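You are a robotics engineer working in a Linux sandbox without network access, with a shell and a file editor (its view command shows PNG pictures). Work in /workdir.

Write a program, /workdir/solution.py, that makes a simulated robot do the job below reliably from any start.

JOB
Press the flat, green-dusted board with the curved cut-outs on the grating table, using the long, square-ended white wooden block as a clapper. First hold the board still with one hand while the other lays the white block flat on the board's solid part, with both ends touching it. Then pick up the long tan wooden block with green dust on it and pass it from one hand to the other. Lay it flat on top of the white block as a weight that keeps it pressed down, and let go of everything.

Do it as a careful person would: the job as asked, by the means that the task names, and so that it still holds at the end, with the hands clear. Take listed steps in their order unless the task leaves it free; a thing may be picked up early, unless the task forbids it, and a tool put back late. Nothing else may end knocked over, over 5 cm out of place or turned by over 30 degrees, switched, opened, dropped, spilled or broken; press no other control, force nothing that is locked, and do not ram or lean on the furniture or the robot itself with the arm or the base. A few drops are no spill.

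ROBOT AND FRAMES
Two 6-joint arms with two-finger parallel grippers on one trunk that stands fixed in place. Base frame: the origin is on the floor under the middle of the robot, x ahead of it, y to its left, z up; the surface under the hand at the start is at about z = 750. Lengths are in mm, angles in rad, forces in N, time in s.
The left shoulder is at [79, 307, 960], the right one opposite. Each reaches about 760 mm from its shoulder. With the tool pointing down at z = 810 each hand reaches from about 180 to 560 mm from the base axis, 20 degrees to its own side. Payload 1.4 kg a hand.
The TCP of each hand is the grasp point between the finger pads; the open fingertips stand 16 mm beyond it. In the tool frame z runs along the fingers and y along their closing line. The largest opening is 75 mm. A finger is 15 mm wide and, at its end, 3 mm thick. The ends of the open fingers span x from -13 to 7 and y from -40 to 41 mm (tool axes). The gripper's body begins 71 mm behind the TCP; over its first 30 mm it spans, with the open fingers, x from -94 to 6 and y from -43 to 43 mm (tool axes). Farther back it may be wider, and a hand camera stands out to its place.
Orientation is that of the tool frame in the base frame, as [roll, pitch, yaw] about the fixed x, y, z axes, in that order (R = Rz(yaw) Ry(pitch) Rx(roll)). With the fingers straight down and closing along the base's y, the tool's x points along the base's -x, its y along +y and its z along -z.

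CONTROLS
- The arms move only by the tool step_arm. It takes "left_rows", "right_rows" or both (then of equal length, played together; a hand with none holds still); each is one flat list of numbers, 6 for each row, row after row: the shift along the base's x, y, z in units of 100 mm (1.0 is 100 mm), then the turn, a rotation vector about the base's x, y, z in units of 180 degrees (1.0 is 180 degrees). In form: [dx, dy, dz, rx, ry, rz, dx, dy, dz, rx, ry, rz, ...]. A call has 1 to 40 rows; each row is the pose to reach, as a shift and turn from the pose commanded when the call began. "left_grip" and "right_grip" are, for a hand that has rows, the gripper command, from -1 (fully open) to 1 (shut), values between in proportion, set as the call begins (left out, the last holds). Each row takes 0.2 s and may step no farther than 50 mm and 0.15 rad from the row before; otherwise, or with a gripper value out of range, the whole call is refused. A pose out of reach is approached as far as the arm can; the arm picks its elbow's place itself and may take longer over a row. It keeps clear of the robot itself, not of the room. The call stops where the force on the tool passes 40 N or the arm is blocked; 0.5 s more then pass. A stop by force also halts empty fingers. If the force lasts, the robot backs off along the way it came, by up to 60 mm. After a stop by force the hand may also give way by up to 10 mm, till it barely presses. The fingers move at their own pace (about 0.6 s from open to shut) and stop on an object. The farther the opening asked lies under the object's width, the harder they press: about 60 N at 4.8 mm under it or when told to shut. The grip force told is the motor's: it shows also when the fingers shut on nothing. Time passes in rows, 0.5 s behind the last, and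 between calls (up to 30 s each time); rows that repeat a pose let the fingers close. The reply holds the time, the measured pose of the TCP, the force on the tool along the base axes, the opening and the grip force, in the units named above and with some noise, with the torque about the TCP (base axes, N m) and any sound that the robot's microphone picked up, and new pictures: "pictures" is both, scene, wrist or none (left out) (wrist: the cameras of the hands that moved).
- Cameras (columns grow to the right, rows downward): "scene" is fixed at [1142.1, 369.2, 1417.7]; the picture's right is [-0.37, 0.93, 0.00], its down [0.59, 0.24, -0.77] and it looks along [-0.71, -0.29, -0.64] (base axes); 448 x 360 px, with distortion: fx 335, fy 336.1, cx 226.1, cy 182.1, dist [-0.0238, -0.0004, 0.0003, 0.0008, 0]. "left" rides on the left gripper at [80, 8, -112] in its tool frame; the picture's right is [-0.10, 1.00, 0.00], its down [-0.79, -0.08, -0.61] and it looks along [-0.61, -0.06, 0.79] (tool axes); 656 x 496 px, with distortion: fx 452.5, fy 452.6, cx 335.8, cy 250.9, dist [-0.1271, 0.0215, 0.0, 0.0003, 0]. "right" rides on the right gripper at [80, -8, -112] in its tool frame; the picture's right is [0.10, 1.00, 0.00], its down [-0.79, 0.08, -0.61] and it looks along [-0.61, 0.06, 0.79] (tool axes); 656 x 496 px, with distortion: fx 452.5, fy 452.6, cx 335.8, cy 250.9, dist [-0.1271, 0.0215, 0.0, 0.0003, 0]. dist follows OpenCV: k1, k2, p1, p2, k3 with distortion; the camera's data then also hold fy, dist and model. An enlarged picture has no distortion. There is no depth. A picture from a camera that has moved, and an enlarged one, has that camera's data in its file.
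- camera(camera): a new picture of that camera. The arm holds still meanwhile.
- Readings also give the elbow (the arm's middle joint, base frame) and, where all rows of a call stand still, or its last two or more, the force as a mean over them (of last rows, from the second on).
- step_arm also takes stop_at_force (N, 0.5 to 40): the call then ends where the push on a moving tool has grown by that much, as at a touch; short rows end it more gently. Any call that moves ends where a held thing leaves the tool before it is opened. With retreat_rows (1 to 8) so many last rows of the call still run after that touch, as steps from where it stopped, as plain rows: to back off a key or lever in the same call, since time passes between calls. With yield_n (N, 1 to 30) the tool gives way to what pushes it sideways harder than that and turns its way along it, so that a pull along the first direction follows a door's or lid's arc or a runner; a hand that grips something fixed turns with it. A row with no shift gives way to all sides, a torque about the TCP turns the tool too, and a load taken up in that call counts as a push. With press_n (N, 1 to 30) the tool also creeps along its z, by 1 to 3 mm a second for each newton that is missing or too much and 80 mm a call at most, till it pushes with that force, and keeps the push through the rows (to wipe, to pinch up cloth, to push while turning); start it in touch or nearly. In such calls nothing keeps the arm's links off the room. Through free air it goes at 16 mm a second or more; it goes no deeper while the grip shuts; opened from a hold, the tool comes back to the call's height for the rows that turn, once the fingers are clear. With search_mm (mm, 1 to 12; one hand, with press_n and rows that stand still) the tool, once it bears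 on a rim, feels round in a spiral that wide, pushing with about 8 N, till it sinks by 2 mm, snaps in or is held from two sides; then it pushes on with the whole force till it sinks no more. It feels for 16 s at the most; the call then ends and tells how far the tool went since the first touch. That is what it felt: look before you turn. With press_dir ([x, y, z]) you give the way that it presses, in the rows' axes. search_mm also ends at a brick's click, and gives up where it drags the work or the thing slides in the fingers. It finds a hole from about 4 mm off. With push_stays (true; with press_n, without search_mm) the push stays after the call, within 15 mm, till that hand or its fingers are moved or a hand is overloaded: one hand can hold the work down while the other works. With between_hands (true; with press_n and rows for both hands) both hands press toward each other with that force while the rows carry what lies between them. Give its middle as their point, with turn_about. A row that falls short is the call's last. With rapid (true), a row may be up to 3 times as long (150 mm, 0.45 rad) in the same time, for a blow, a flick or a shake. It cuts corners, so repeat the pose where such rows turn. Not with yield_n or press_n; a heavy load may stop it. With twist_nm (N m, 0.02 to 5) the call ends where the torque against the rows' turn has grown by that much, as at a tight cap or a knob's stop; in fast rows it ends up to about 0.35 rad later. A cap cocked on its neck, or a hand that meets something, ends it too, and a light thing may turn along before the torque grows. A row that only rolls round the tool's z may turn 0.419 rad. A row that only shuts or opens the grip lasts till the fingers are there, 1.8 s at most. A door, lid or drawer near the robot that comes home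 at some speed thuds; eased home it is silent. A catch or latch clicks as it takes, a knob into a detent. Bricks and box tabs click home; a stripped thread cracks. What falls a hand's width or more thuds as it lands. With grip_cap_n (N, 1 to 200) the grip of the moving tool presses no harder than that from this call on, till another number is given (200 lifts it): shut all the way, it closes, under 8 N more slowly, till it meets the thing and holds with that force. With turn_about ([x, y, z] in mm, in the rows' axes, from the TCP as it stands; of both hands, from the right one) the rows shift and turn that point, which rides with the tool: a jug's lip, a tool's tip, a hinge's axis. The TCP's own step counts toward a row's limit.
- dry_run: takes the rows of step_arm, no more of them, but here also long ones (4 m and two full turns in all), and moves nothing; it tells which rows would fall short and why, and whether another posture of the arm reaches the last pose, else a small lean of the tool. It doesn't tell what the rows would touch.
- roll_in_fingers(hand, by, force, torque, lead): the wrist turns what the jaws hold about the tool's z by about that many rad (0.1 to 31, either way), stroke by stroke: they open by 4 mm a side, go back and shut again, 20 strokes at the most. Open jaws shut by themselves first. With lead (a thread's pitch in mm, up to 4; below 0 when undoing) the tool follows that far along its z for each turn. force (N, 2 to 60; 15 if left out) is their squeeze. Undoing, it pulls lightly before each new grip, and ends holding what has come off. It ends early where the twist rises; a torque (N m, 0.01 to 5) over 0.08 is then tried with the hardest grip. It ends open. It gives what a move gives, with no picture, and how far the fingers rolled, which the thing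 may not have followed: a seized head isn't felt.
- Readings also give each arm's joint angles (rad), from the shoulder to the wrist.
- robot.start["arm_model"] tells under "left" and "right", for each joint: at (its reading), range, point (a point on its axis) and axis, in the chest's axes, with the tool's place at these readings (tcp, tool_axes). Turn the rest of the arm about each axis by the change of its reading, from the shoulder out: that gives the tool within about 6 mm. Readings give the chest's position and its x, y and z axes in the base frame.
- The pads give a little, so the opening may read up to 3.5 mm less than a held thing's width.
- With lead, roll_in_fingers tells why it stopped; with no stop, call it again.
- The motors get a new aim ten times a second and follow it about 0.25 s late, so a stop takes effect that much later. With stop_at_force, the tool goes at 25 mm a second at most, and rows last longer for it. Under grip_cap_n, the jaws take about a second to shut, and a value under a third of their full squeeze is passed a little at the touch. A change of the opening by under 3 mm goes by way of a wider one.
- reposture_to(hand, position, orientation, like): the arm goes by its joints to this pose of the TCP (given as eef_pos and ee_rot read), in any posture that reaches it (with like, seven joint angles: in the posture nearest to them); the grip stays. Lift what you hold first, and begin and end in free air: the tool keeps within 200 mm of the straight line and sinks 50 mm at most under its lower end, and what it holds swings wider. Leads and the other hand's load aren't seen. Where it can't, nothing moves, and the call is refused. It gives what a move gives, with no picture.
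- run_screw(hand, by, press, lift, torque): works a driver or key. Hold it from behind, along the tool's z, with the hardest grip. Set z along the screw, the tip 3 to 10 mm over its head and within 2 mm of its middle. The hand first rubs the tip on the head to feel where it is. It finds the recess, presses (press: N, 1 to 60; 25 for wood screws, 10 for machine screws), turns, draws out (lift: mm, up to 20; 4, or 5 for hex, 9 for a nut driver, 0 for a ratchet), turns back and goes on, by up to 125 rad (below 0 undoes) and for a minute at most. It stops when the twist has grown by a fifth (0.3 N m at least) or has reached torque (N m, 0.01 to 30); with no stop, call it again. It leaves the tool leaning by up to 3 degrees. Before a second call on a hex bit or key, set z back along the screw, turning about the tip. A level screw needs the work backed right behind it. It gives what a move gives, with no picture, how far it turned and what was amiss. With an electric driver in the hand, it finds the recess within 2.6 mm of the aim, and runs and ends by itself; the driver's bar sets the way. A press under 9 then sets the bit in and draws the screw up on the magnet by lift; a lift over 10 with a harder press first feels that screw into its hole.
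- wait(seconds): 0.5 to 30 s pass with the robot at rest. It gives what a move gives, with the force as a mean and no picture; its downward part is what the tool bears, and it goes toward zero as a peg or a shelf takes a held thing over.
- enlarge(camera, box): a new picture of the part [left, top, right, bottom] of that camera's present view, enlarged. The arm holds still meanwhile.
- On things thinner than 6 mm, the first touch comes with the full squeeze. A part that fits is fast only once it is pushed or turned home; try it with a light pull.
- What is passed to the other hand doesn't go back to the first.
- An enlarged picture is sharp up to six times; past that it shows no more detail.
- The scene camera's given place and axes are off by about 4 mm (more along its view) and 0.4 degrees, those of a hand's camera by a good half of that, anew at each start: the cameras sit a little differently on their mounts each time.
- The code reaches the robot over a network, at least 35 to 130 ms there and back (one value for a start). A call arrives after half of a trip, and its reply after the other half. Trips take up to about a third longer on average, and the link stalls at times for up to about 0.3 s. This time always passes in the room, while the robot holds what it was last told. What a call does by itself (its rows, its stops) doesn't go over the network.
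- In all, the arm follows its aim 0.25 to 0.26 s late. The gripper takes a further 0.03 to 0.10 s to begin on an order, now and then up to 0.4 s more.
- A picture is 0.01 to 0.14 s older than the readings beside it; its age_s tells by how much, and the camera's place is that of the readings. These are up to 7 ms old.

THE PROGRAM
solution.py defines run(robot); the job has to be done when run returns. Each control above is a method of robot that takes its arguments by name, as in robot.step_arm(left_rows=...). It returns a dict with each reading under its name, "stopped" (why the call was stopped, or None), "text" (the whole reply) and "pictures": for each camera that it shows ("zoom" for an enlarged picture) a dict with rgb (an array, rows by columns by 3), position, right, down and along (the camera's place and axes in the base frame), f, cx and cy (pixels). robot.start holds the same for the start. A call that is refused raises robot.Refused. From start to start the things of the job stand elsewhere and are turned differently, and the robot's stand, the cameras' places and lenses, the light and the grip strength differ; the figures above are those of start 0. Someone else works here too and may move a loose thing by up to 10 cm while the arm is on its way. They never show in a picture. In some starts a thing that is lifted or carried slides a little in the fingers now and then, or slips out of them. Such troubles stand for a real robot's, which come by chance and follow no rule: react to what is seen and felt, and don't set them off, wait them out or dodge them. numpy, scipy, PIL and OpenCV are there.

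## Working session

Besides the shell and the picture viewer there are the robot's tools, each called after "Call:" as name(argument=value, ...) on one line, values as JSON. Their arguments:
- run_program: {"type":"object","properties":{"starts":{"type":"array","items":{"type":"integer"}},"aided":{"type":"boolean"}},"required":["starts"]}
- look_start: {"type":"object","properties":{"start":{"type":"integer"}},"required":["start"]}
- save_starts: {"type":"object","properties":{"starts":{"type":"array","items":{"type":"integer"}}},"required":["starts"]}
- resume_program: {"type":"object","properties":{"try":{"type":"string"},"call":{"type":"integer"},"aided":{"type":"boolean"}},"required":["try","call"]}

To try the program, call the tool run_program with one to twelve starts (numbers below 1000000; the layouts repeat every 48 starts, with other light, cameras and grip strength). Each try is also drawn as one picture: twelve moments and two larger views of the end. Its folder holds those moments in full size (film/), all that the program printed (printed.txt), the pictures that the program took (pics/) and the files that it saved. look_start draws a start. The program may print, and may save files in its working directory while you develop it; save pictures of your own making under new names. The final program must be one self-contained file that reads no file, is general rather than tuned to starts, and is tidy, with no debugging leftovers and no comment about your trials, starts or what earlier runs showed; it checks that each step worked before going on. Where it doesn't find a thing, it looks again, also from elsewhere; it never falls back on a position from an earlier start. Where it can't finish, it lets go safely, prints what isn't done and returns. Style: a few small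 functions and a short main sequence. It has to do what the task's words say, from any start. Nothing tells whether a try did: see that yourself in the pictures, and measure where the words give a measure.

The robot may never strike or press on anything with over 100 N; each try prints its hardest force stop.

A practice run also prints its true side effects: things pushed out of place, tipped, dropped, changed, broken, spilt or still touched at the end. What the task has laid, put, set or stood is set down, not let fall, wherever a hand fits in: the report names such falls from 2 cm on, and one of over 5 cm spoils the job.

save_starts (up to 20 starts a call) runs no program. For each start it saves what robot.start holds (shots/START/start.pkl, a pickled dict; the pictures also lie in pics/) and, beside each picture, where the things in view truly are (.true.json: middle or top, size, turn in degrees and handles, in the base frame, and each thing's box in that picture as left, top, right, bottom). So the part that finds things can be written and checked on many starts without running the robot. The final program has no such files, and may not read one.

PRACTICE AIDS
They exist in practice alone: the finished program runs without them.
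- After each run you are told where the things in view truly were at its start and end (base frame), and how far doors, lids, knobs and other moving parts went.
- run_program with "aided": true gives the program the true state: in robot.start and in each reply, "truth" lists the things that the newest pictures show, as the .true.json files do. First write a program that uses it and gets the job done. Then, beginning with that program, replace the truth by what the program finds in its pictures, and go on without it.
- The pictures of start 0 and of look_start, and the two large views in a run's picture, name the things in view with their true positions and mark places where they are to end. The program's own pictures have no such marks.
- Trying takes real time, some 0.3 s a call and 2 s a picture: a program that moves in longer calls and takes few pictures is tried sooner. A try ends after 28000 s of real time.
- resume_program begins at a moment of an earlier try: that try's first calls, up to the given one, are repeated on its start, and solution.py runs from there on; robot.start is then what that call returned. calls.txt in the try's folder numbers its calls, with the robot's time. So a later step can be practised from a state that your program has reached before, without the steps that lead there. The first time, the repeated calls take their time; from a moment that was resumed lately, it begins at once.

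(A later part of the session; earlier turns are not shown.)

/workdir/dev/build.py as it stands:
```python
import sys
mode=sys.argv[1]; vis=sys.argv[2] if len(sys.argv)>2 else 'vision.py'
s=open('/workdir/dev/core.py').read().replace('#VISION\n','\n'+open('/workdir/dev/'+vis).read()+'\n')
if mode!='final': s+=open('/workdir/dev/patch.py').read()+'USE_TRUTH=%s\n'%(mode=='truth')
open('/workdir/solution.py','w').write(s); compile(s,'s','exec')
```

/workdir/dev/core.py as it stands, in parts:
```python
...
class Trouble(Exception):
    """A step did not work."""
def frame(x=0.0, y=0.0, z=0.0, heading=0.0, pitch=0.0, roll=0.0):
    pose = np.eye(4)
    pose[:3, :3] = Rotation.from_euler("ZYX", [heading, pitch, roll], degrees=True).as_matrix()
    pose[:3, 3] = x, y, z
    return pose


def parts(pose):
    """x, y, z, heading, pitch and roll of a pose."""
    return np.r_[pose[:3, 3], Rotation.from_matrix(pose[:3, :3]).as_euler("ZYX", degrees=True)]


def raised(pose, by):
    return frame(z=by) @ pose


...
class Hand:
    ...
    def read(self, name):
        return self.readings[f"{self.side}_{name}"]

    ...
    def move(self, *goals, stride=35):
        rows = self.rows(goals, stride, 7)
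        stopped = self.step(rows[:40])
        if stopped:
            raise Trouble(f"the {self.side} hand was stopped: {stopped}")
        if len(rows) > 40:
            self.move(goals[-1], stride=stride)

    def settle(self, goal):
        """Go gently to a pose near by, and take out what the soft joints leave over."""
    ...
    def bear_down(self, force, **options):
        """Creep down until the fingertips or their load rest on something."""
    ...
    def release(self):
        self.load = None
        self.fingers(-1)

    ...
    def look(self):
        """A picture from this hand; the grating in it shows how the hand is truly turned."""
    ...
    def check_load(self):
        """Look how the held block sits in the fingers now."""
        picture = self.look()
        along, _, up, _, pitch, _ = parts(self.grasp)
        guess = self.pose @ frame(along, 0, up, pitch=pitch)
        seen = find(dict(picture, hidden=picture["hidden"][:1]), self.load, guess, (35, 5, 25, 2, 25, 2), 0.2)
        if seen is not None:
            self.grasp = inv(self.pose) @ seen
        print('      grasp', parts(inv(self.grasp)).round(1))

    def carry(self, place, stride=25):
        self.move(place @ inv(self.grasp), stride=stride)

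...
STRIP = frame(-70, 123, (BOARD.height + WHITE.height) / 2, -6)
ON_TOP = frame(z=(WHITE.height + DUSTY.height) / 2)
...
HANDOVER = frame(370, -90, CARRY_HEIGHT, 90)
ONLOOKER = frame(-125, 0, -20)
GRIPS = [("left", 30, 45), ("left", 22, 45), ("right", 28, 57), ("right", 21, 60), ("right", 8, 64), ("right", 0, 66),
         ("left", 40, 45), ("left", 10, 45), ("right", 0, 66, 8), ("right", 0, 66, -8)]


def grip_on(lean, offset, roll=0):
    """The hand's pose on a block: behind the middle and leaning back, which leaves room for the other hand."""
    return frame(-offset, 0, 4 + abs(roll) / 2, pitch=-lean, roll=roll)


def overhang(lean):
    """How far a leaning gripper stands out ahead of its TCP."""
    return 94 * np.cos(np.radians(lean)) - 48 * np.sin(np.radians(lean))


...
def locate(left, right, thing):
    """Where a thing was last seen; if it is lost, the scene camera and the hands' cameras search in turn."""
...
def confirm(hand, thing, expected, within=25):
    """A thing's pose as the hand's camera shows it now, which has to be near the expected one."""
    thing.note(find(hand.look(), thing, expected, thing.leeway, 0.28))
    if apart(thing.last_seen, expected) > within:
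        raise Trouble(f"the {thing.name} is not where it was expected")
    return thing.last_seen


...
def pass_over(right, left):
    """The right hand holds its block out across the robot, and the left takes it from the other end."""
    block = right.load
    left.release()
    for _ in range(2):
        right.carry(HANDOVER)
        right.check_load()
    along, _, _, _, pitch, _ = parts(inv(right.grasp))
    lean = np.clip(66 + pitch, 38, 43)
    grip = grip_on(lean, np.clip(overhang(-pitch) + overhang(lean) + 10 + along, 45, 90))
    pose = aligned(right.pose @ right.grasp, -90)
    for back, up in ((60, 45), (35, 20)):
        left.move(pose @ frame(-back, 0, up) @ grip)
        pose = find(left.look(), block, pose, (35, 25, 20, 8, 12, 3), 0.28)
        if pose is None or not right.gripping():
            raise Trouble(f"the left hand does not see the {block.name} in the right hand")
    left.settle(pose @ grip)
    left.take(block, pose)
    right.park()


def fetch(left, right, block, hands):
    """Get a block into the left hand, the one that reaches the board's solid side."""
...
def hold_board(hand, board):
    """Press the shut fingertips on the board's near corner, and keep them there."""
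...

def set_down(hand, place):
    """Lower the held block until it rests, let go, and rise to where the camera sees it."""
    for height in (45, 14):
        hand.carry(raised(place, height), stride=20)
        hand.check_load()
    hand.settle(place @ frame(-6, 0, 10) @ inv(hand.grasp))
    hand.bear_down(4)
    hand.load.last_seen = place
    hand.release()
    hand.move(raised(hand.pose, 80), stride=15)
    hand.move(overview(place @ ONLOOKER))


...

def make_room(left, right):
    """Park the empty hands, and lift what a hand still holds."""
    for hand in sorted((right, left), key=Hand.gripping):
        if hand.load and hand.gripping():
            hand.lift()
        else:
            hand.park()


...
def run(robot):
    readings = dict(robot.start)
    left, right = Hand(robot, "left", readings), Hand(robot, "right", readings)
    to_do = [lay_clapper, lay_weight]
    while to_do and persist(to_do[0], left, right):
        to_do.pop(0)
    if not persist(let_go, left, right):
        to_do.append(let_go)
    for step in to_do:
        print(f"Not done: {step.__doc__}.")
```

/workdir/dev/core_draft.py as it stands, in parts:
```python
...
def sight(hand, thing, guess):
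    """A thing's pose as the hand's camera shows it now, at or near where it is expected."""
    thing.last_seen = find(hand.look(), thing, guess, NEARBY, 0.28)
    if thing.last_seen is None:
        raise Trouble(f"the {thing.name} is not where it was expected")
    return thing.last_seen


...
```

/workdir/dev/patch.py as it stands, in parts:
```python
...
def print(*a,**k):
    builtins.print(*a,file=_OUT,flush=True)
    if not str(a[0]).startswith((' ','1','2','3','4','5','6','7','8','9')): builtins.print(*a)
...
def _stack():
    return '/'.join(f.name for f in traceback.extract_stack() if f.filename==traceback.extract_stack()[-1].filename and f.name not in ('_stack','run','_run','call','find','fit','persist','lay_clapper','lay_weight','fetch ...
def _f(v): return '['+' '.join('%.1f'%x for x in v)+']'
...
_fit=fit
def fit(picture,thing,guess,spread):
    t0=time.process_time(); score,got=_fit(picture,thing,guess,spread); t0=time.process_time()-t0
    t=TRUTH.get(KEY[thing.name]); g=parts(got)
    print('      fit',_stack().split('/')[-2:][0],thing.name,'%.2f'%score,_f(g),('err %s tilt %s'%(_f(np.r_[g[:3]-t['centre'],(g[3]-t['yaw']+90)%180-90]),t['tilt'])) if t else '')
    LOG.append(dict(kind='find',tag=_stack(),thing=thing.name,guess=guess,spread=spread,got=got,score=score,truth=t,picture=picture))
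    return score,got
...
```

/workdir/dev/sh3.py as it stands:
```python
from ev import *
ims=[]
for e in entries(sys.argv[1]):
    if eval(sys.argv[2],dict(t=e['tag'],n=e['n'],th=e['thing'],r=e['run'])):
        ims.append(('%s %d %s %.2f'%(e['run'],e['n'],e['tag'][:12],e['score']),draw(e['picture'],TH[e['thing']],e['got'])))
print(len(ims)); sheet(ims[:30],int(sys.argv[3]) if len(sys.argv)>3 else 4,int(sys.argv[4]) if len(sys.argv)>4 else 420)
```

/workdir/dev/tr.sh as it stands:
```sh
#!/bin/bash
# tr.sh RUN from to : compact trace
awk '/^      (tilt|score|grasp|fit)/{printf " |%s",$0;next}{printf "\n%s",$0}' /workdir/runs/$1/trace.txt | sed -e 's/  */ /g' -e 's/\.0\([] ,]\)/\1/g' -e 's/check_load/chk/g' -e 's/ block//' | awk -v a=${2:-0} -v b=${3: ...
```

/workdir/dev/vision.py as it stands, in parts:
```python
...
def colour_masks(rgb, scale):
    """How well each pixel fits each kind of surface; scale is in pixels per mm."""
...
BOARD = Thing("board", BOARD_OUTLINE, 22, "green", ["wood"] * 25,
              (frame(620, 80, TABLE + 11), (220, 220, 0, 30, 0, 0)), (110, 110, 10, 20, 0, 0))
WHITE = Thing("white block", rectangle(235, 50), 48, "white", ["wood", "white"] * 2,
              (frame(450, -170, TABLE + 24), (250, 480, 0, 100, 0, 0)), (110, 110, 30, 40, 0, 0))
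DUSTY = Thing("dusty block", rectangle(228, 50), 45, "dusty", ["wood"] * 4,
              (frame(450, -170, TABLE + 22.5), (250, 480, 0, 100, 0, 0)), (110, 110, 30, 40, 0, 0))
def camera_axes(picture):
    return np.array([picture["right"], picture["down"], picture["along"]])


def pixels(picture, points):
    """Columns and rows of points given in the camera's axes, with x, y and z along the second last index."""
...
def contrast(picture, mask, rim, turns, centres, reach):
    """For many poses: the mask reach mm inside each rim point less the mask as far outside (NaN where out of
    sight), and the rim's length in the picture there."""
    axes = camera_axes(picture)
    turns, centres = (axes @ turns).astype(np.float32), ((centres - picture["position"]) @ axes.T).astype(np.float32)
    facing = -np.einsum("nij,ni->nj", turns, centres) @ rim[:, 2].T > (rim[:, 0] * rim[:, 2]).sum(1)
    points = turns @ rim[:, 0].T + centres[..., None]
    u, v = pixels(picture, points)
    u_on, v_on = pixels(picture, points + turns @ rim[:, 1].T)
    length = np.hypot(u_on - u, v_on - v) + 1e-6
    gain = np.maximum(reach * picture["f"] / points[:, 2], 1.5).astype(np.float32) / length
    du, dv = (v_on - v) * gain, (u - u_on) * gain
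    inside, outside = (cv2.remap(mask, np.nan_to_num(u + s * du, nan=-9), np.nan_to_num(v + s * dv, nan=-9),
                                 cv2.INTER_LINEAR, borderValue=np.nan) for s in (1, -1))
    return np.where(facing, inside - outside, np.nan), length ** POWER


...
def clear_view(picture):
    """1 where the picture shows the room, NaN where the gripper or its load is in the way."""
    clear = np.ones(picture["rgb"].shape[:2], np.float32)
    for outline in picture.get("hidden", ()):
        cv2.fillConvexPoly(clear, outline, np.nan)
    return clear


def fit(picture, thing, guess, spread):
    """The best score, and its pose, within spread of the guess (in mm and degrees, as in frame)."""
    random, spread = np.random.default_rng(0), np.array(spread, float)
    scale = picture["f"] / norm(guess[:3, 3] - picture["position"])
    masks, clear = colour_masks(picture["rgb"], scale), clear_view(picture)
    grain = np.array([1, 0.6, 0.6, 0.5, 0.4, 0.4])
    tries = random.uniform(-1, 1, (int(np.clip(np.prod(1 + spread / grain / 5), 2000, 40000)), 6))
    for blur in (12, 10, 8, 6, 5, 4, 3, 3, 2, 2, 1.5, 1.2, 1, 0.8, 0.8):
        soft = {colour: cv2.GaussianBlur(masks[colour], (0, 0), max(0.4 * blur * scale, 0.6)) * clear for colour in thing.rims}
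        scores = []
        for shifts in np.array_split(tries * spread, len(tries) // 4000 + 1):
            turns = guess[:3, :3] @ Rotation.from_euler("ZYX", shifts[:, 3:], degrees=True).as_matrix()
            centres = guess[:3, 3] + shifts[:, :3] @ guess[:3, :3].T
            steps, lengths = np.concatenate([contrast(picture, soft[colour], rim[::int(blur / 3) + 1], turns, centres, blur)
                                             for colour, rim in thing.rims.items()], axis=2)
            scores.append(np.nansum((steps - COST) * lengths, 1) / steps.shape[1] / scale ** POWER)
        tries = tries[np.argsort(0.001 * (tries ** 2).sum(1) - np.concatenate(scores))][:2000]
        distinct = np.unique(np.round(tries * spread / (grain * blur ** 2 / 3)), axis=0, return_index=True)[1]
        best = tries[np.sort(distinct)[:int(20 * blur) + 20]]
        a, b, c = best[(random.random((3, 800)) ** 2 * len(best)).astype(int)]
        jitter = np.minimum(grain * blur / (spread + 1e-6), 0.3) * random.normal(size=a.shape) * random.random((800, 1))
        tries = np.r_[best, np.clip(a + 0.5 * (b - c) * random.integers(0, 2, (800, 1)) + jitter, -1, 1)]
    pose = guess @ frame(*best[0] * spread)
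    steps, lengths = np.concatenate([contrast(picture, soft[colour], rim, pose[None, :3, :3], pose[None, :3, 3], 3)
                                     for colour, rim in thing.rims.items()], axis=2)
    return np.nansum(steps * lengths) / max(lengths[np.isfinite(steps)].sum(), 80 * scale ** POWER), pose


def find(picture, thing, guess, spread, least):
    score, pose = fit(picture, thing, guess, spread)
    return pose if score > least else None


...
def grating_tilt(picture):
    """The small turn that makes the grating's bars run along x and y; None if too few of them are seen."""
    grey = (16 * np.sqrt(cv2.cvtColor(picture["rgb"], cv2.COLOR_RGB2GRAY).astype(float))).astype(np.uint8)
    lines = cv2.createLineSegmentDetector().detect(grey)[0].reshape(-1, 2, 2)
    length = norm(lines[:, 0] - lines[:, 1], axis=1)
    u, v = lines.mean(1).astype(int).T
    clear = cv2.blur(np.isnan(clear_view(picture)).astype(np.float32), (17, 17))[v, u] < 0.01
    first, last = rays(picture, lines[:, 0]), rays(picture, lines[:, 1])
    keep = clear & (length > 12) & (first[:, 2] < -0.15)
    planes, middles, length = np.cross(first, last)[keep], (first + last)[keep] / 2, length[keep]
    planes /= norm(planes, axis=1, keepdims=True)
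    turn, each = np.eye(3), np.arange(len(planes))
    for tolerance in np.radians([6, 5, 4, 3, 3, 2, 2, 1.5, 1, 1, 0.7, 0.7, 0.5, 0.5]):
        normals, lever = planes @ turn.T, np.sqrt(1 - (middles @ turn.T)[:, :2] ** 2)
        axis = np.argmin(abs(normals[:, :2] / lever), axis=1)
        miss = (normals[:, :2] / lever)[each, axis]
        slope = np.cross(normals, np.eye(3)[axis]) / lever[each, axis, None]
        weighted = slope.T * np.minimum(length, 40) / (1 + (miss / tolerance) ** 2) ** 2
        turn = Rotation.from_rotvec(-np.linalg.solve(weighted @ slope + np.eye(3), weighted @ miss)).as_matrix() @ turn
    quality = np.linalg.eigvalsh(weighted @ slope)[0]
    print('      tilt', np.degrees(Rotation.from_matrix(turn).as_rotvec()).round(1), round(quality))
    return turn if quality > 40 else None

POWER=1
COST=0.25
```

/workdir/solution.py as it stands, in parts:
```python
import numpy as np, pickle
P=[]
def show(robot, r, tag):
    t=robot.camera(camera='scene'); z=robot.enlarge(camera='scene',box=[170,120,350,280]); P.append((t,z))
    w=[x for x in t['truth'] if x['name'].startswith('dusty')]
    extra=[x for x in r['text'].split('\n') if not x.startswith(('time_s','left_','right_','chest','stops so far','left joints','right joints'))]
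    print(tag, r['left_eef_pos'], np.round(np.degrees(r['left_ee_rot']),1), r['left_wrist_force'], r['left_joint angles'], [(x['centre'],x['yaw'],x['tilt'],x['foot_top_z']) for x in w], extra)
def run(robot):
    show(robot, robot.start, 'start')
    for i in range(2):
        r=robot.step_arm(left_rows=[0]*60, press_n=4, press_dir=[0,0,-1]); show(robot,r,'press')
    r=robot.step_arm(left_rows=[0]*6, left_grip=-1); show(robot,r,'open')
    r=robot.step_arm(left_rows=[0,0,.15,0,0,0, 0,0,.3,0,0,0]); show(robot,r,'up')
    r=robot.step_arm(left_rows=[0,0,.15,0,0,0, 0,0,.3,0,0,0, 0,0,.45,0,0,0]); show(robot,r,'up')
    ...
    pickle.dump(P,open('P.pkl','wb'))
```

```bash
cd /workdir/dev; cp core.py core_b.py; cp vision.py vision_b.py; python3 - <<'E'
s=open('vision.py').read()
s=s.replace("\nPOWER=1\nCOST=0.25\n","")
s=s.replace("length ** POWER","length").replace("(steps - COST)","(steps - 0.25)").replace("scale ** POWER","scale")
s=s.replace('''def fit(picture, thing, guess, spread):
    """The best score, and its pose, within spread of the guess (in mm and degrees, as in frame)."""''','''def fit(picture, thing, guess, spread, pivot=(0, 0, 0)):
    """The best score, and its pose, within spread (as in frame) of the guess, turning about a point of the thing."""''')
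s=s.replace("centres = guess[:3, 3] + shifts[:, :3] @ guess[:3, :3].T","centres = guess[:3, 3] + (shifts[:, :3] + pivot) @ guess[:3, :3].T - turns @ pivot")
s=s.replace("pose = guess @ frame(*best[0] * spread)","pose = guess @ frame(*pivot) @ frame(*best[0] * spread) @ inv(frame(*pivot))")
s=s.replace('''def find(picture, thing, guess, spread, least):
    score, pose = fit(picture, thing, guess, spread)
''','''def find(least, *search):
    score, pose = fit(*search)
''')
s=s.replace('''    clear = cv2.blur(np.isnan(clear_view(picture)).astype(np.float32), (17, 17))[v, u] < 0.01
''','''    masks = colour_masks(picture["rgb"], 2)
    clear = cv2.blur(10 * np.isnan(clear_view(picture)) + masks["wood"] + masks["white"], (17, 17))[v, u] < 0.1
''')
open('vision.py','w').write(s)

s=open('core.py').read()
s=s.replace('''        seen = find(dict(picture, hidden=picture["hidden"][:1]), self.load, guess, (35, 5, 25, 2, 25, 2), 0.2)
''','''        picture["hidden"] = picture["hidden"][:1]
        seen = find(0.2, picture, self.load, guess, (20, 5, 15, 2, 25, 2), (inv(guess) @ self.pose)[:3, 3])
''')
s=s.replace('''ONLOOKER = frame(-125, 0, -20)
GRIPS = [("left", 30, 45), ("left", 22, 45), ("right", 28, 57), ("right", 21, 60), ("right", 8, 64), ("right", 0, 66),
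         ("left", 40, 45), ("left", 10, 45), ("right", 0, 66, 8), ("right", 0, 66, -8)]
''','''WAITING = frame(-20, -25, 80)
TOLERANCE = np.array([14, 6, 1, 3.5, 5, 6])
GRIPS = [("left", 30, 45), ("left", 22, 45), ("right", 28, 60), ("right", 21, 63), ("right", 8, 74), ("right", 0, 76),
         ("right", 8, 60), ("right", 0, 60), ("left", 40, 45), ("left", 10, 45), ("right", 0, 66, 8), ("right", 0, 66, -8)]
''')
s=s.replace("find(hand.look(), thing, expected, thing.leeway, 0.28)","find(0.28, hand.look(), thing, expected, thing.leeway)")
s=s.replace("find(left.look(), block, pose, (35, 25, 20, 8, 12, 3), 0.28)","find(0.28, left.look(), block, pose, (35, 25, 20, 8, 12, 3))")
s=s.replace('''    lean = np.clip(66 + pitch, 38, 43)
    grip = grip_on(lean, np.clip(overhang(-pitch) + overhang(lean) + 10 + along, 45, 90))
''','''    taken = along + overhang(-pitch) + 10
    lean = next((lean for lean in (30, 34, 38) if taken + overhang(lean) < 76), 42)
    grip = grip_on(lean, np.clip(taken + overhang(lean), 45, 90))
''')
a=s.index('def set_down'); b=s.index('def make_room')
s=s[:a]+'''def sight(picture, thing, guess, spread):
    pose = find(0.12, picture, thing, guess, spread)
    if pose is None:
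        raise Trouble(f"the scene camera does not show the {thing.name} where it should be")
    return pose


def survey(robot, block):
    """A close-up of the board's solid strip from the scene camera, and the block's place in it."""
    view = robot.camera(camera="scene")["pictures"]["scene"]
    place = sight(view, BOARD, *BOARD.area) @ STRIP
    u, v = pixels(view, camera_axes(view) @ (place[:3, 3:] - view["position"][:, None]))
    u, v = int(np.clip(u[0], 90, 358)), int(np.clip(v[0] - 10, 72, 288))
    close_up = robot.enlarge(camera="scene", box=[u - 90, v - 72, u + 90, v + 72])["pictures"]["zoom"]
    if block is DUSTY:
        place = sight(close_up, WHITE, place, (45, 25, 0, 12, 0, 0)) @ ON_TOP
    return close_up, place


def offset(robot, block, expected=np.eye(4)):
    """A block's pose relative to its place; seeing both from one camera cancels that camera's own error."""
    close_up, place = survey(robot, block)
    off = inv(place) @ sight(close_up, block, place @ expected, (45, 35, 0, 10, 12, 8))
    print('      off', block.name, parts(off).round(1))
    return off


def lies_right(off, slack):
    return np.all(abs(parts(off)) < slack * TOLERANCE)


def set_down(hand):
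    """Lower the held block until it rests, and let go only when it is seen to be in its place."""
    hand.check_load()
    block, place = hand.load, survey(hand.robot, hand.load)[1]
    for slack in (1, 1.2, 1.5):
        for height in (45, 20):
            hand.carry(raised(place, height), stride=20)
            hand.check_load()
            held = hand.pose @ hand.grasp
            place = held @ inv(offset(hand.robot, block, inv(place) @ held))
        hand.settle(place @ frame(-6, 0, 10) @ inv(hand.grasp))
        hand.bear_down(4)
        off = offset(hand.robot, block)
        place = hand.pose @ hand.grasp @ inv(off)
        if lies_right(off, slack):
            block.last_seen = place
            hand.release()
            return hand.move(raised(hand.pose, 80), stride=15)
    raise Trouble(f"the {block.name} does not come to rest in its place")


def check_laid(robot, block):
    if not lies_right(offset(robot, block), 2):
        raise Trouble(f"the {block.name} does not lie in its place")


def lay_clapper(left, right):
    """lay the white block on the board while the board is held"""
    fetch(left, right, WHITE, (left, right))
    left.carry(survey(left.robot, WHITE)[1] @ WAITING)
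    hold_board(right, locate(left, right, BOARD))
    set_down(left)
    check_laid(left.robot, WHITE)


def lay_weight(left, right):
    """pass the dusty block between the hands and lay it on the white block"""
    fetch(left, right, DUSTY, (right,))
    left.carry(survey(left.robot, DUSTY)[1] @ WAITING)
    set_down(left)
    check_laid(left.robot, DUSTY)


def inspect(left, right):
    """leave both blocks stacked on the board, with the hands clear"""
    check_laid(left.robot, WHITE)
    check_laid(left.robot, DUSTY)


'''+s[b:]
s=s.replace("to_do = [lay_clapper, lay_weight]","to_do = [lay_clapper, lay_weight, inspect]")
open('core.py','w').write(s)

s=open('patch.py').read()
s=s.replace("def fit(picture,thing,guess,spread):","def fit(picture,thing,guess,spread,pivot=(0,0,0)):").replace("_fit(picture,thing,guess,spread)","_fit(picture,thing,guess,spread,pivot)").replace("spread=spread,","spread=spread,pivot=pivot,TRUTH=dict(TRUTH),")
s=s.replace("'lay_weight',","'lay_weight','sight',")
open('patch.py','w').write(s)
E
sed -i 's/(tilt|score|grasp|fit)/(tilt|score|grasp|fit|off)/' tr.sh; python3 build.py vision
```

```text
(no output)
```

Call:
run_program(starts=[3,44,22,34], aided=true)

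```text
start 3: the program ran to its end; ended at 196 s after 130 calls; force stops 0; side effects: none; picture: runs/018_start3/film.png
truly, at the start (base frame, mm): routed offcut middle [584.0, 4.0, 761.0], turned -180.0 degrees; white wooden block middle [360.0, -259.0, 774.0], turned 0.0 degrees; dusty wooden block middle [269.0, -438.0, 772.0], turned 75.0 degrees; thin wooden sliver middle [476.0, -93.0, 764.0], turned 180.0 degrees
truly, at the end (base frame, mm): routed offcut middle [584.0, 4.0, 761.0], turned 180.0 degrees; white wooden block middle [523.0, 135.0, 796.0], turned 173.0 degrees; dusty wooden block middle [269.0, -438.0, 772.0], turned 75.0 degrees; wood file middle [484.0, -701.0, 765.0], turned -81.0 degrees; thin wooden sliver middle [476.0, -93.0, 764.0], turned 180.0 degrees; white foam scrap middle [563.0, -631.0, 764.0], turned -168.0 degrees
white block right [ 302. -259.  778.   -0.  -21.    0.]
Trouble: the board is not to be seen.
Trouble: the scene camera does not show the board where it should be.
Trouble: the scene camera does not show the board where it should be.
Trouble: the scene camera does not show the board where it should be.
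Trouble: the scene camera does not show the board where it should be.
Trouble: the scene camera does not show the board where it should be.
Trouble: the scene camera does not show the board where it should be.
Trouble: the scene camera does not show the board where it should be.
Trouble: the scene camera does not show the board where it should be.
Trouble: the scene camera does not show the board where it should be.
Not done: lay the white block on the board while the board is held.
Not done: pass the dusty block between the hands and lay it on the white block.
Not done: leave both blocks stacked on the board, with the hands clear.

start 44: the program ran to its end; ended at 316 s after 183 calls; force stops 0; side effects: none; picture: runs/018_start44/film.png
truly, at the start (base frame, mm): routed offcut middle [608.0, 107.0, 761.0], turned 180.0 degrees; white wooden block middle [358.0, -126.0, 774.0], turned 175.0 degrees; dusty wooden block middle [456.0, -332.0, 772.0], turned -133.0 degrees; thin wooden sliver middle [527.0, 34.0, 764.0], turned 176.0 degrees; wood file middle [508.0, -598.0, 765.0], turned -81.0 degrees
truly, at the end (base frame, mm): routed offcut middle [608.0, 107.0, 761.0], turned 180.0 degrees; white wooden block middle [534.0, 235.0, 796.0], turned 174.0 degrees; dusty wooden block middle [529.0, 232.0, 842.0], turned -6.0 degrees; wood file middle [508.0, -598.0, 765.0], turned -81.0 degrees; white foam scrap middle [587.0, -528.0, 764.0], turned -168.0 degrees; medium hex key middle [427.0, -680.0, 754.0], turned -174.0 degrees; steel rule middle [331.0, -722.0, 751.0], turned 94.0 degrees
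white block left [ 309. -122.  778.   -5.  -22.    0.]
dusty block right [ 411. -371.  776.   46.  -28.    0.]
Trouble: the scene camera does not show the board where it should be.
dusty block left [494. 240. 844.  -5. -31.  -3.]

start 22: the program ran to its end; ended at 304 s after 176 calls; force stops 0; side effects: none; picture: runs/018_start22/film.png
truly, at the start (base frame, mm): routed offcut middle [534.0, 30.0, 761.0], turned 180.0 degrees; white wooden block middle [349.0, -236.0, 774.0], turned -7.0 degrees; dusty wooden block middle [242.0, -423.0, 772.0], turned 53.0 degrees; thin wooden sliver middle [426.0, -91.0, 764.0], turned 180.0 degrees; wood file middle [434.0, -675.0, 765.0], turned -81.0 degrees; white foam scrap middle [513.0, -605.0, 764.0], turned -168.0 degrees
truly, at the end (base frame, mm): routed offcut middle [534.0, 30.0, 761.0], turned 180.0 degrees; white wooden block middle [477.0, 155.0, 796.0], turned 173.0 degrees; dusty wooden block middle [479.0, 156.0, 842.0], turned -7.0 degrees; wood file middle [434.0, -675.0, 765.0], turned -81.0 degrees; white foam scrap middle [513.0, -605.0, 764.0], turned -168.0 degrees; thin wooden sliver middle [426.0, -91.0, 764.0], turned 180.0 degrees; medium hex key middle [353.0, -757.0, 754.0], turned -174.0 degrees
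white block right [ 275. -227.  778.   -7.   -8.    0.]
dusty block right [ 210. -468.  776.   55.  -28.    0.]
Trouble: the right hand does not get to its place.
dusty block right [ 277. -386.  777. -126.  -28.    0.]

start 34: the program ran to its end; ended at 242 s after 148 calls; force stops 0; side effects: none; picture: runs/018_start34/film.png
truly, at the start (base frame, mm): routed offcut middle [630.0, 107.0, 761.0], turned 180.0 degrees; white wooden block middle [244.0, -109.0, 774.0], turned 102.0 degrees; dusty wooden block middle [423.0, -331.0, 772.0], turned -161.0 degrees; wood file middle [530.0, -598.0, 765.0], turned -81.0 degrees; thin wooden sliver middle [618.0, 65.0, 786.0], turned 180.0 degrees
truly, at the end (base frame, mm): routed offcut middle [630.0, 107.0, 761.0], turned 180.0 degrees; white wooden block middle [563.0, 238.0, 796.0], turned 174.0 degrees; dusty wooden block middle [569.0, 239.0, 842.0], turned -6.0 degrees; wood file middle [530.0, -598.0, 765.0], turned -81.0 degrees; medium hex key middle [449.0, -680.0, 754.0], turned -174.0 degrees; white foam scrap middle [609.0, -528.0, 764.0], turned -168.0 degrees; steel rule middle [353.0, -722.0, 751.0], turned 94.0 degrees
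white block right [ 251. -166.  778.  103.  -28.   -0.]
dusty block right [ 363. -347.  776.   19.  -28.   -0.]
```

```bash
cd /workdir/dev; for s in 3 44 22 34; do echo == $s; grep -E "fit (survey|offset|set_down/[so]|check_laid|inspect)|off |Trouble" ../runs/018_start$s/trace.txt | cut -c1-150 | head -50; done
```

```text
== 3
      fit survey board 0.16 [587.8 9.2 761.0 -0.6 0.0 0.0] err [3.8 5.2 0.0 -0.6] tilt 0
Trouble: the board is not to be seen.
      fit survey board 0.14 [588.3 9.5 761.0 -0.7 0.0 0.0] err [4.3 5.5 0.0 -0.7] tilt 0
      fit offset board 0.13 [588.1 9.5 761.0 -0.7 0.0 0.0] err [4.1 5.5 0.0 -0.7] tilt 0
      off white block [-6.3 -3.2 48.9  0.8  1.9 -3.7]
      fit offset board 0.01 [840.0 300.0 761.0 -26.1 0.0 0.0] err [256.0 296.0 0.0 -26.1] tilt 0
Trouble: the scene camera does not show the board where it should be.
      fit survey board 0.12 [587.4 9.6 761.0 -0.5 0.0 0.0] err [3.4 5.6 0.0 -0.5] tilt 0
Trouble: the scene camera does not show the board where it should be.
      fit survey board 0.12 [587.2 9.7 761.0 -0.5 0.0 0.0] err [3.2 5.7 0.0 -0.5] tilt 0
Trouble: the scene camera does not show the board where it should be.
      fit survey board 0.12 [587.2 9.7 761.0 -0.5 0.0 0.0] err [3.2 5.7 0.0 -0.5] tilt 0
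Trouble: the scene camera does not show the board where it should be.
      fit survey board 0.12 [587.5 9.5 761.0 -0.5 0.0 0.0] err [3.5 5.5 0.0 -0.5] tilt 0
Trouble: the scene camera does not show the board where it should be.
      fit survey board 0.12 [587.1 9.8 761.0 -0.5 0.0 0.0] err [3.1 5.8 0.0 -0.5] tilt 0
Trouble: the scene camera does not show the board where it should be.
      fit survey board 0.12 [587.5 9.6 761.0 -0.5 0.0 0.0] err [3.5 5.6 0.0 -0.5] tilt 0
Trouble: the scene camera does not show the board where it should be.
      fit survey board 0.12 [587.5 9.7 761.0 -0.5 0.0 0.0] err [3.5 5.7 0.0 -0.5] tilt 0
Trouble: the scene camera does not show the board where it should be.
      fit survey board 0.12 [587.3 9.7 761.0 -0.5 0.0 0.0] err [3.3 5.7 0.0 -0.5] tilt 0
Trouble: the scene camera does not show the board where it should be.
== 44
      fit survey board 0.23 [603.2 114.7 761.0 -0.3 0.0 0.0] err [-4.8 7.7 0.0 -0.3] tilt 0
      fit offset board 0.18 [602.8 114.6 761.0 -0.4 0.0 0.0] err [-5.2 7.6 0.0 -0.4] tilt 0
      off white block [-11.1  -0.5  48.6  -0.1   0.1  -0.5]
      fit offset board 0.16 [603.0 114.2 761.0 -0.3 0.0 0.0] err [-5.0 7.2 0.0 -0.3] tilt 0
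      off white block [-2.5  2.2 18.4 -0.   0.   2.3]
      fit offset board 0.15 [603.0 113.8 761.0 -0.2 0.0 0.0] err [-5.0 5.8 0.0 -0.2] tilt 0
      off white block [-2.4  1.6  0.  -0.1  0.4 -0.2]
      fit offset board 0.15 [603.3 114.1 761.0 -0.3 0.0 0.0] err [-4.7 6.1 0.0 -0.3] tilt 0
      fit check_laid white block 0.42 [531.4 239.0 796.0 -6.4 0.2 0.7] err [-1.6 4.0 0.0 -0.4] tilt 0
      off white block [-2.7  1.2  0.  -0.1  0.2  0.7]
      fit survey board 0.19 [602.8 113.9 761.0 -0.2 0.0 0.0] err [-5.2 6.9 0.0 -0.2] tilt 0
      fit survey white block 0.53 [531.1 238.9 796.0 -6.3 0.0 0.0] err [-1.9 3.9 0.0 -0.3] tilt 0
      fit offset board 0.13 [601.4 114.7 761.0 -0.2 0.0 0.0] err [-6.6 7.7 0.0 -0.2] tilt 0
      fit offset white block 0.33 [531.4 239.2 796.0 -6.4 0.0 0.0] err [-1.6 4.2 0.0 -0.4] tilt 0
      off dusty block [-7.9  2.3 52.4  1.  -0.3  0.3]
      fit offset board 0.14 [602.5 114.1 761.0 -0.4 0.0 0.0] err [-5.5 7.1 0.0 -0.4] tilt 0
      fit offset white block 0.32 [531.4 239.3 796.0 -6.3 0.0 0.0] err [-1.6 4.3 0.0 -0.3] tilt 0
      off dusty block [-0.2  0.5 21.2  0.2  0.1  0.5]
      fit offset board 0.15 [602.4 114.4 761.0 -0.5 0.0 0.0] err [-5.6 7.4 0.0 -0.5] tilt 0
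      fit offset white block 0.30 [531.5 239.3 796.0 -6.4 0.0 0.0] err [-1.5 4.3 0.0 -0.4] tilt 0
      off dusty block [-3.7 -0.2  0.   0.1  0.2  1. ]
      fit offset board 0.08 [460.1 -128.6 761.0 -2.4 0.0 0.0] err [-147.9 -235.6 0.0 -2.4] tilt 0
Trouble: the scene camera does not show the board where it should be.
      fit survey board 0.14 [602.6 114.0 761.0 -0.4 0.0 0.0] err [-5.4 7.0 0.0 -0.4] tilt 0
      fit survey white block 0.34 [531.6 239.2 796.0 -6.3 0.0 0.0] err [-1.4 4.2 0.0 -0.3] tilt 0
      fit offset board 0.14 [602.0 114.4 761.0 -0.4 0.0 0.0] err [-6.0 7.4 0.0 -0.4] tilt 0
      fit offset white block 0.34 [531.6 239.1 796.0 -6.3 0.0 0.0] err [-1.4 4.1 0.0 -0.3] tilt 0
      off dusty block [-11.    2.4  51.9  -0.    1.2   0.8]
      fit offset board 0.14 [602.6 113.9 761.0 -0.4 0.0 0.0] err [-5.4 6.9 0.0 -0.4] tilt 0
      fit offset white block 0.28 [531.6 239.1 796.0 -6.4 0.0 0.0] err [-1.4 4.1 0.0 -0.4] tilt 0
      off dusty block [ 10.6   0.4  21.4   3.4 -10.9   0.3]
      fit offset board 0.16 [602.8 114.2 761.0 -0.4 0.0 0.0] err [-5.2 7.2 0.0 -0.4] tilt 0
      fit offset white block 0.22 [531.2 239.3 796.0 -6.4 0.0 0.0] err [-2.8 4.3 0.0 -0.4] tilt 0
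      off dusty block [ 8.5  1.   0.  -4.   5.5  0.7]
      fit offset board 0.15 [603.1 114.1 761.0 -0.2 0.0 0.0] err [-4.9 7.1 0.0 -0.2] tilt 0
      fit offset white block 0.32 [531.8 239.2 796.0 -6.4 0.0 0.0] err [-2.2 4.2 0.0 -0.4] tilt 0
      off dusty block [-21.7   5.   15.1   1.4   0.7  -1.9]
      fit offset board 0.14 [602.5 114.0 761.0 -0.3 0.0 0.0] err [-5.5 7.0 0.0 -0.3] tilt 0
      fit offset white block 0.32 [531.7 239.2 796.0 -6.4 0.0 0.0] err [-2.3 4.2 0.0 -0.4] tilt 0
      off dusty block [-1.9 -0.5 25.9  0.3  0.1 -0.8]
      fit offset board 0.15 [601.9 114.3 761.0 -0.3 0.0 0.0] err [-6.1 7.3 0.0 -0.3] tilt 0
      fit offset white block 0.31 [531.9 239.2 796.0 -6.3 0.0 0.0] err [-2.1 4.2 0.0 -0.3] tilt 0
      off dusty block [-5.3 -2.   0.  -0.4  0.8  2.3]
      fit offset board 0.15 [602.2 114.1 761.0 -0.5 0.0 0.0] err [-5.8 7.1 0.0 -0.5] tilt 0
      fit offset white block 0.31 [531.9 239.2 796.0 -6.3 0.0 0.0] err [-2.1 4.2 0.0 -0.3] tilt 0
      fit check_laid dusty block 0.51 [527.5 237.5 842.5 -6.4 -0.6 2.7] err [-1.5 5.5 0.5 -0.4] tilt 0
      off dusty block [-4.2 -2.2  0.  -0.1 -0.6  2.7]
      fit offset board 0.18 [602.4 114.0 761.0 -0.4 0.0 0.0] err [-5.6 7.0 0.0 -0.4] tilt 0
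      fit check_laid white block 0.32 [532.2 240.0 796.0 -6.4 -0.0 -3.2] err [-1.8 5.0 0.0 -0.4] tilt 0
      off white block [-1.5  2.3  0.  -0.  -0.  -3.2]
== 22
      fit survey board 0.51 [531.4 33.9 761.0 -0.4 0.0 0.0] err [-2.6 3.9 0.0 -0.4] tilt 0
      fit offset board 0.48 [531.2 33.9 761.0 -0.4 0.0 0.0] err [-2.8 3.9 0.0 -0.4] tilt 0
      off white block [-16.1  -5.5  48.4   1.3   0.2  -0.2]
      fit offset board 0.46 [531.4 34.2 761.0 -0.5 0.0 0.0] err [-2.6 4.2 0.0 -0.5] tilt 0
      off white block [-4.4  0.8 18.1  0.   0.9 -0.1]
      fit offset board 0.47 [531.8 33.0 761.0 -0.3 0.0 0.0] err [-2.2 3.0 0.0 -0.3] tilt 0
      off white block [12.9  2.8  0.  -0.1 -0.2 -1.4]
      fit offset board 0.48 [531.6 33.2 761.0 -0.4 0.0 0.0] err [-2.4 3.2 0.0 -0.4] tilt 0
      fit check_laid white block 0.60 [475.6 157.7 796.0 -6.5 0.1 -0.0] err [-1.4 1.7 0.0 0.5] tilt 0
      off white block [12.9  2.5  0.  -0.2  0.1 -0. ]
Trouble: the right hand does not get to its place.
      fit survey board 0.48 [531.8 33.2 761.0 -0.4 0.0 0.0] err [-2.2 3.2 0.0 -0.4] tilt 0
      fit survey white block 0.60 [475.7 157.6 796.0 -6.5 0.0 0.0] err [-1.3 1.6 0.0 0.5] tilt 0
      fit offset board 0.47 [531.8 33.3 761.0 -0.4 0.0 0.0] err [-2.2 3.3 0.0 -0.4] tilt 0
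      fit offset white block 0.48 [475.8 157.6 796.0 -6.6 0.0 0.0] err [-1.2 1.6 0.0 0.4] tilt 0
      off dusty block [-11.6  -2.3  55.    1.5   0.3  -0.3]
      fit offset board 0.46 [531.6 33.2 761.0 -0.4 0.0 0.0] err [-2.4 3.2 0.0 -0.4] tilt 0
      fit offset white block 0.42 [475.4 157.7 796.0 -6.5 0.0 0.0] err [-1.6 1.7 0.0 0.5] tilt 0
      off dusty block [-0.6  0.  15.2 -0.1  0.3  0.9]
      fit offset board 0.46 [531.7 33.5 761.0 -0.5 0.0 0.0] err [-2.3 3.5 0.0 -0.5] tilt 0
      fit offset white block 0.39 [475.8 157.6 796.0 -6.6 0.0 0.0] err [-1.2 1.6 0.0 0.4] tilt 0
      off dusty block [29.1  1.1  0.   3.1 -9.5 -0.1]
      fit offset board 0.45 [531.6 33.1 761.0 -0.3 0.0 0.0] err [-2.4 3.1 0.0 -0.3] tilt 0
      fit offset white block 0.46 [475.8 157.5 796.0 -6.6 0.0 0.0] err [-1.2 1.5 0.0 0.4] tilt 0
      off dusty block [-36.3   0.5  28.2  -3.   10.9  -1. ]
      fit offset board 0.45 [531.6 33.3 761.0 -0.3 0.0 0.0] err [-2.4 3.3 0.0 -0.3] tilt 0
      fit offset white block 0.44 [475.8 157.5 796.0 -6.5 0.0 0.0] err [-1.2 1.5 0.0 0.5] tilt 0
      off dusty block [ 0.8 -0.5 31.  -0.7  0.2 -0. ]
      fit offset board 0.46 [531.6 33.6 761.0 -0.5 0.0 0.0] err [-2.4 3.6 0.0 -0.5] tilt 0
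      fit offset white block 0.37 [476.0 157.6 796.0 -6.6 0.0 0.0] err [-1.0 2.6 0.0 0.4] tilt 0
      off dusty block [-0.   0.9  0.   0.2  0.1  0.6]
      fit offset board 0.46 [531.3 33.6 761.0 -0.5 0.0 0.0] err [-2.7 3.6 0.0 -0.5] tilt 0
      fit offset white block 0.36 [476.0 157.5 796.0 -6.7 0.0 0.0] err [-1.0 2.5 0.0 0.3] tilt 0
      fit check_laid dusty block 0.60 [477.0 158.5 842.5 -6.5 0.3 1.2] err [-2.0 2.5 0.5 0.5] tilt 0
      off dusty block [0.9 1.1 0.  0.2 0.3 1.2]
      fit offset board 0.46 [531.5 33.7 761.0 -0.5 0.0 0.0] err [-2.5 3.7 0.0 -0.5] tilt 0
      fit check_laid white block 0.36 [473.2 157.5 796.0 -6.8 1.2 0.2] err [-3.8 2.5 0.0 0.2] tilt 0
      off white block [10.6  1.5  0.  -0.4  1.2  0.2]
      fit offset board 0.46 [531.3 33.6 761.0 -0.5 0.0 0.0] err [-2.7 3.6 0.0 -0.5] tilt 0
      fit offset white block 0.36 [476.0 157.5 796.0 -6.7 0.0 0.0] err [-1.0 2.5 0.0 0.3] tilt 0
      fit check_laid dusty block 0.60 [476.9 158.6 842.5 -6.5 0.3 1.1] err [-2.1 2.6 0.5 0.5] tilt 0
      off dusty block [0.7 1.1 0.  0.1 0.3 1.1]
== 34
      fit survey board 0.48 [623.1 111.4 761.0 -0.8 0.0 0.0] err [-6.9 4.4 0.0 -0.8] tilt 0
      fit offset board 0.41 [623.0 111.2 761.0 -0.8 0.0 0.0] err [-7.0 4.2 0.0 -0.8] tilt 0
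      off white block [-16.8  -2.3  48.5   1.2   0.2  -0.4]
      fit offset board 0.40 [623.4 111.1 761.0 -0.7 0.0 0.0] err [-6.6 4.1 0.0 -0.7] tilt 0
      off white block [-4.7  0.4 13.4 -0.4  1.   1.5]
      fit offset board 0.37 [623.2 111.9 761.0 -0.9 0.0 0.0] err [-6.8 4.9 0.0 -0.9] tilt 0
      off white block [2.  4.1 0.  0.3 0.6 0.5]
      fit offset board 0.38 [623.2 112.0 761.0 -0.9 0.0 0.0] err [-6.8 5.0 0.0 -0.9] tilt 0
      fit check_laid white block 0.57 [558.6 239.8 796.0 -6.3 0.1 1.2] err [-4.4 1.8 0.0 -0.3] tilt 0
      off white block [2.9 4.1 0.  0.6 0.1 1.2]
      fit survey board 0.41 [623.1 111.8 761.0 -0.9 0.0 0.0] err [-6.9 4.8 0.0 -0.9] tilt 0
      fit survey white block 0.60 [558.6 239.8 796.0 -6.2 0.0 0.0] err [-4.4 1.8 0.0 -0.2] tilt 0
      fit offset board 0.35 [623.0 112.1 761.0 -1.0 0.0 0.0] err [-7.0 5.1 0.0 -1.0] tilt 0
      fit offset white block 0.45 [558.7 239.9 796.0 -6.2 0.0 0.0] err [-4.3 1.9 0.0 -0.2] tilt 0
      off dusty block [-14.4   1.2  45.8   0.2   2.6  -0.3]
      fit offset board 0.35 [623.1 111.9 761.0 -1.0 0.0 0.0] err [-6.9 4.9 0.0 -1.0] tilt 0
      fit offset white block 0.40 [558.7 240.0 796.0 -6.2 0.0 0.0] err [-4.3 2.0 0.0 -0.2] tilt 0
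      off dusty block [ 4.3  1.5 21.5  0.8 -1.5  0.7]
      fit offset board 0.37 [624.3 112.0 761.0 -1.0 0.0 0.0] err [-5.7 5.0 0.0 -1.0] tilt 0
      fit offset white block 0.32 [558.5 239.9 796.0 -6.2 0.0 0.0] err [-4.5 1.9 0.0 -0.2] tilt 0
      off dusty block [ 6.5  1.   0.  -0.2 -0.3  0.1]
      fit offset board 0.38 [624.3 111.8 761.0 -1.1 0.0 0.0] err [-5.7 4.8 0.0 -1.1] tilt 0
      fit offset white block 0.32 [558.6 239.9 796.0 -6.2 0.0 0.0] err [-4.4 1.9 0.0 -0.2] tilt 0
      fit check_laid dusty block 0.63 [564.7 240.1 842.5 -6.6 0.1 0.1] err [-4.3 1.1 0.5 -0.6] tilt 0
      off dusty block [ 6.1  0.9  0.  -0.3  0.1  0.1]
      fit offset board 0.39 [623.7 112.0 761.0 -1.0 0.0 0.0] err [-6.3 5.0 0.0 -1.0] tilt 0
      fit check_laid white block 0.32 [558.5 239.6 796.0 -6.2 0.1 3.0] err [-4.5 1.6 0.0 -0.2] tilt 0
      off white block [2.1 3.7 0.  0.8 0.1 3. ]
      fit offset board 0.39 [623.4 112.0 761.0 -1.0 0.0 0.0] err [-6.6 5.0 0.0 -1.0] tilt 0
      fit offset white block 0.32 [558.7 239.9 796.0 -6.1 0.0 0.0] err [-4.3 1.9 0.0 -0.1] tilt 0
      fit check_laid dusty block 0.65 [564.2 240.2 842.5 -6.8 0.4 -0.2] err [-4.8 1.2 0.5 -0.8] tilt 0
      off dusty block [ 5.5  0.9  0.  -0.6  0.4 -0.2]
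```

```bash
cd /workdir/dev; python3 sh3.py '018_*' "'offset' in t and th!='board' and r in ('018s3','018s44')" 5 330
```

```text
28
```

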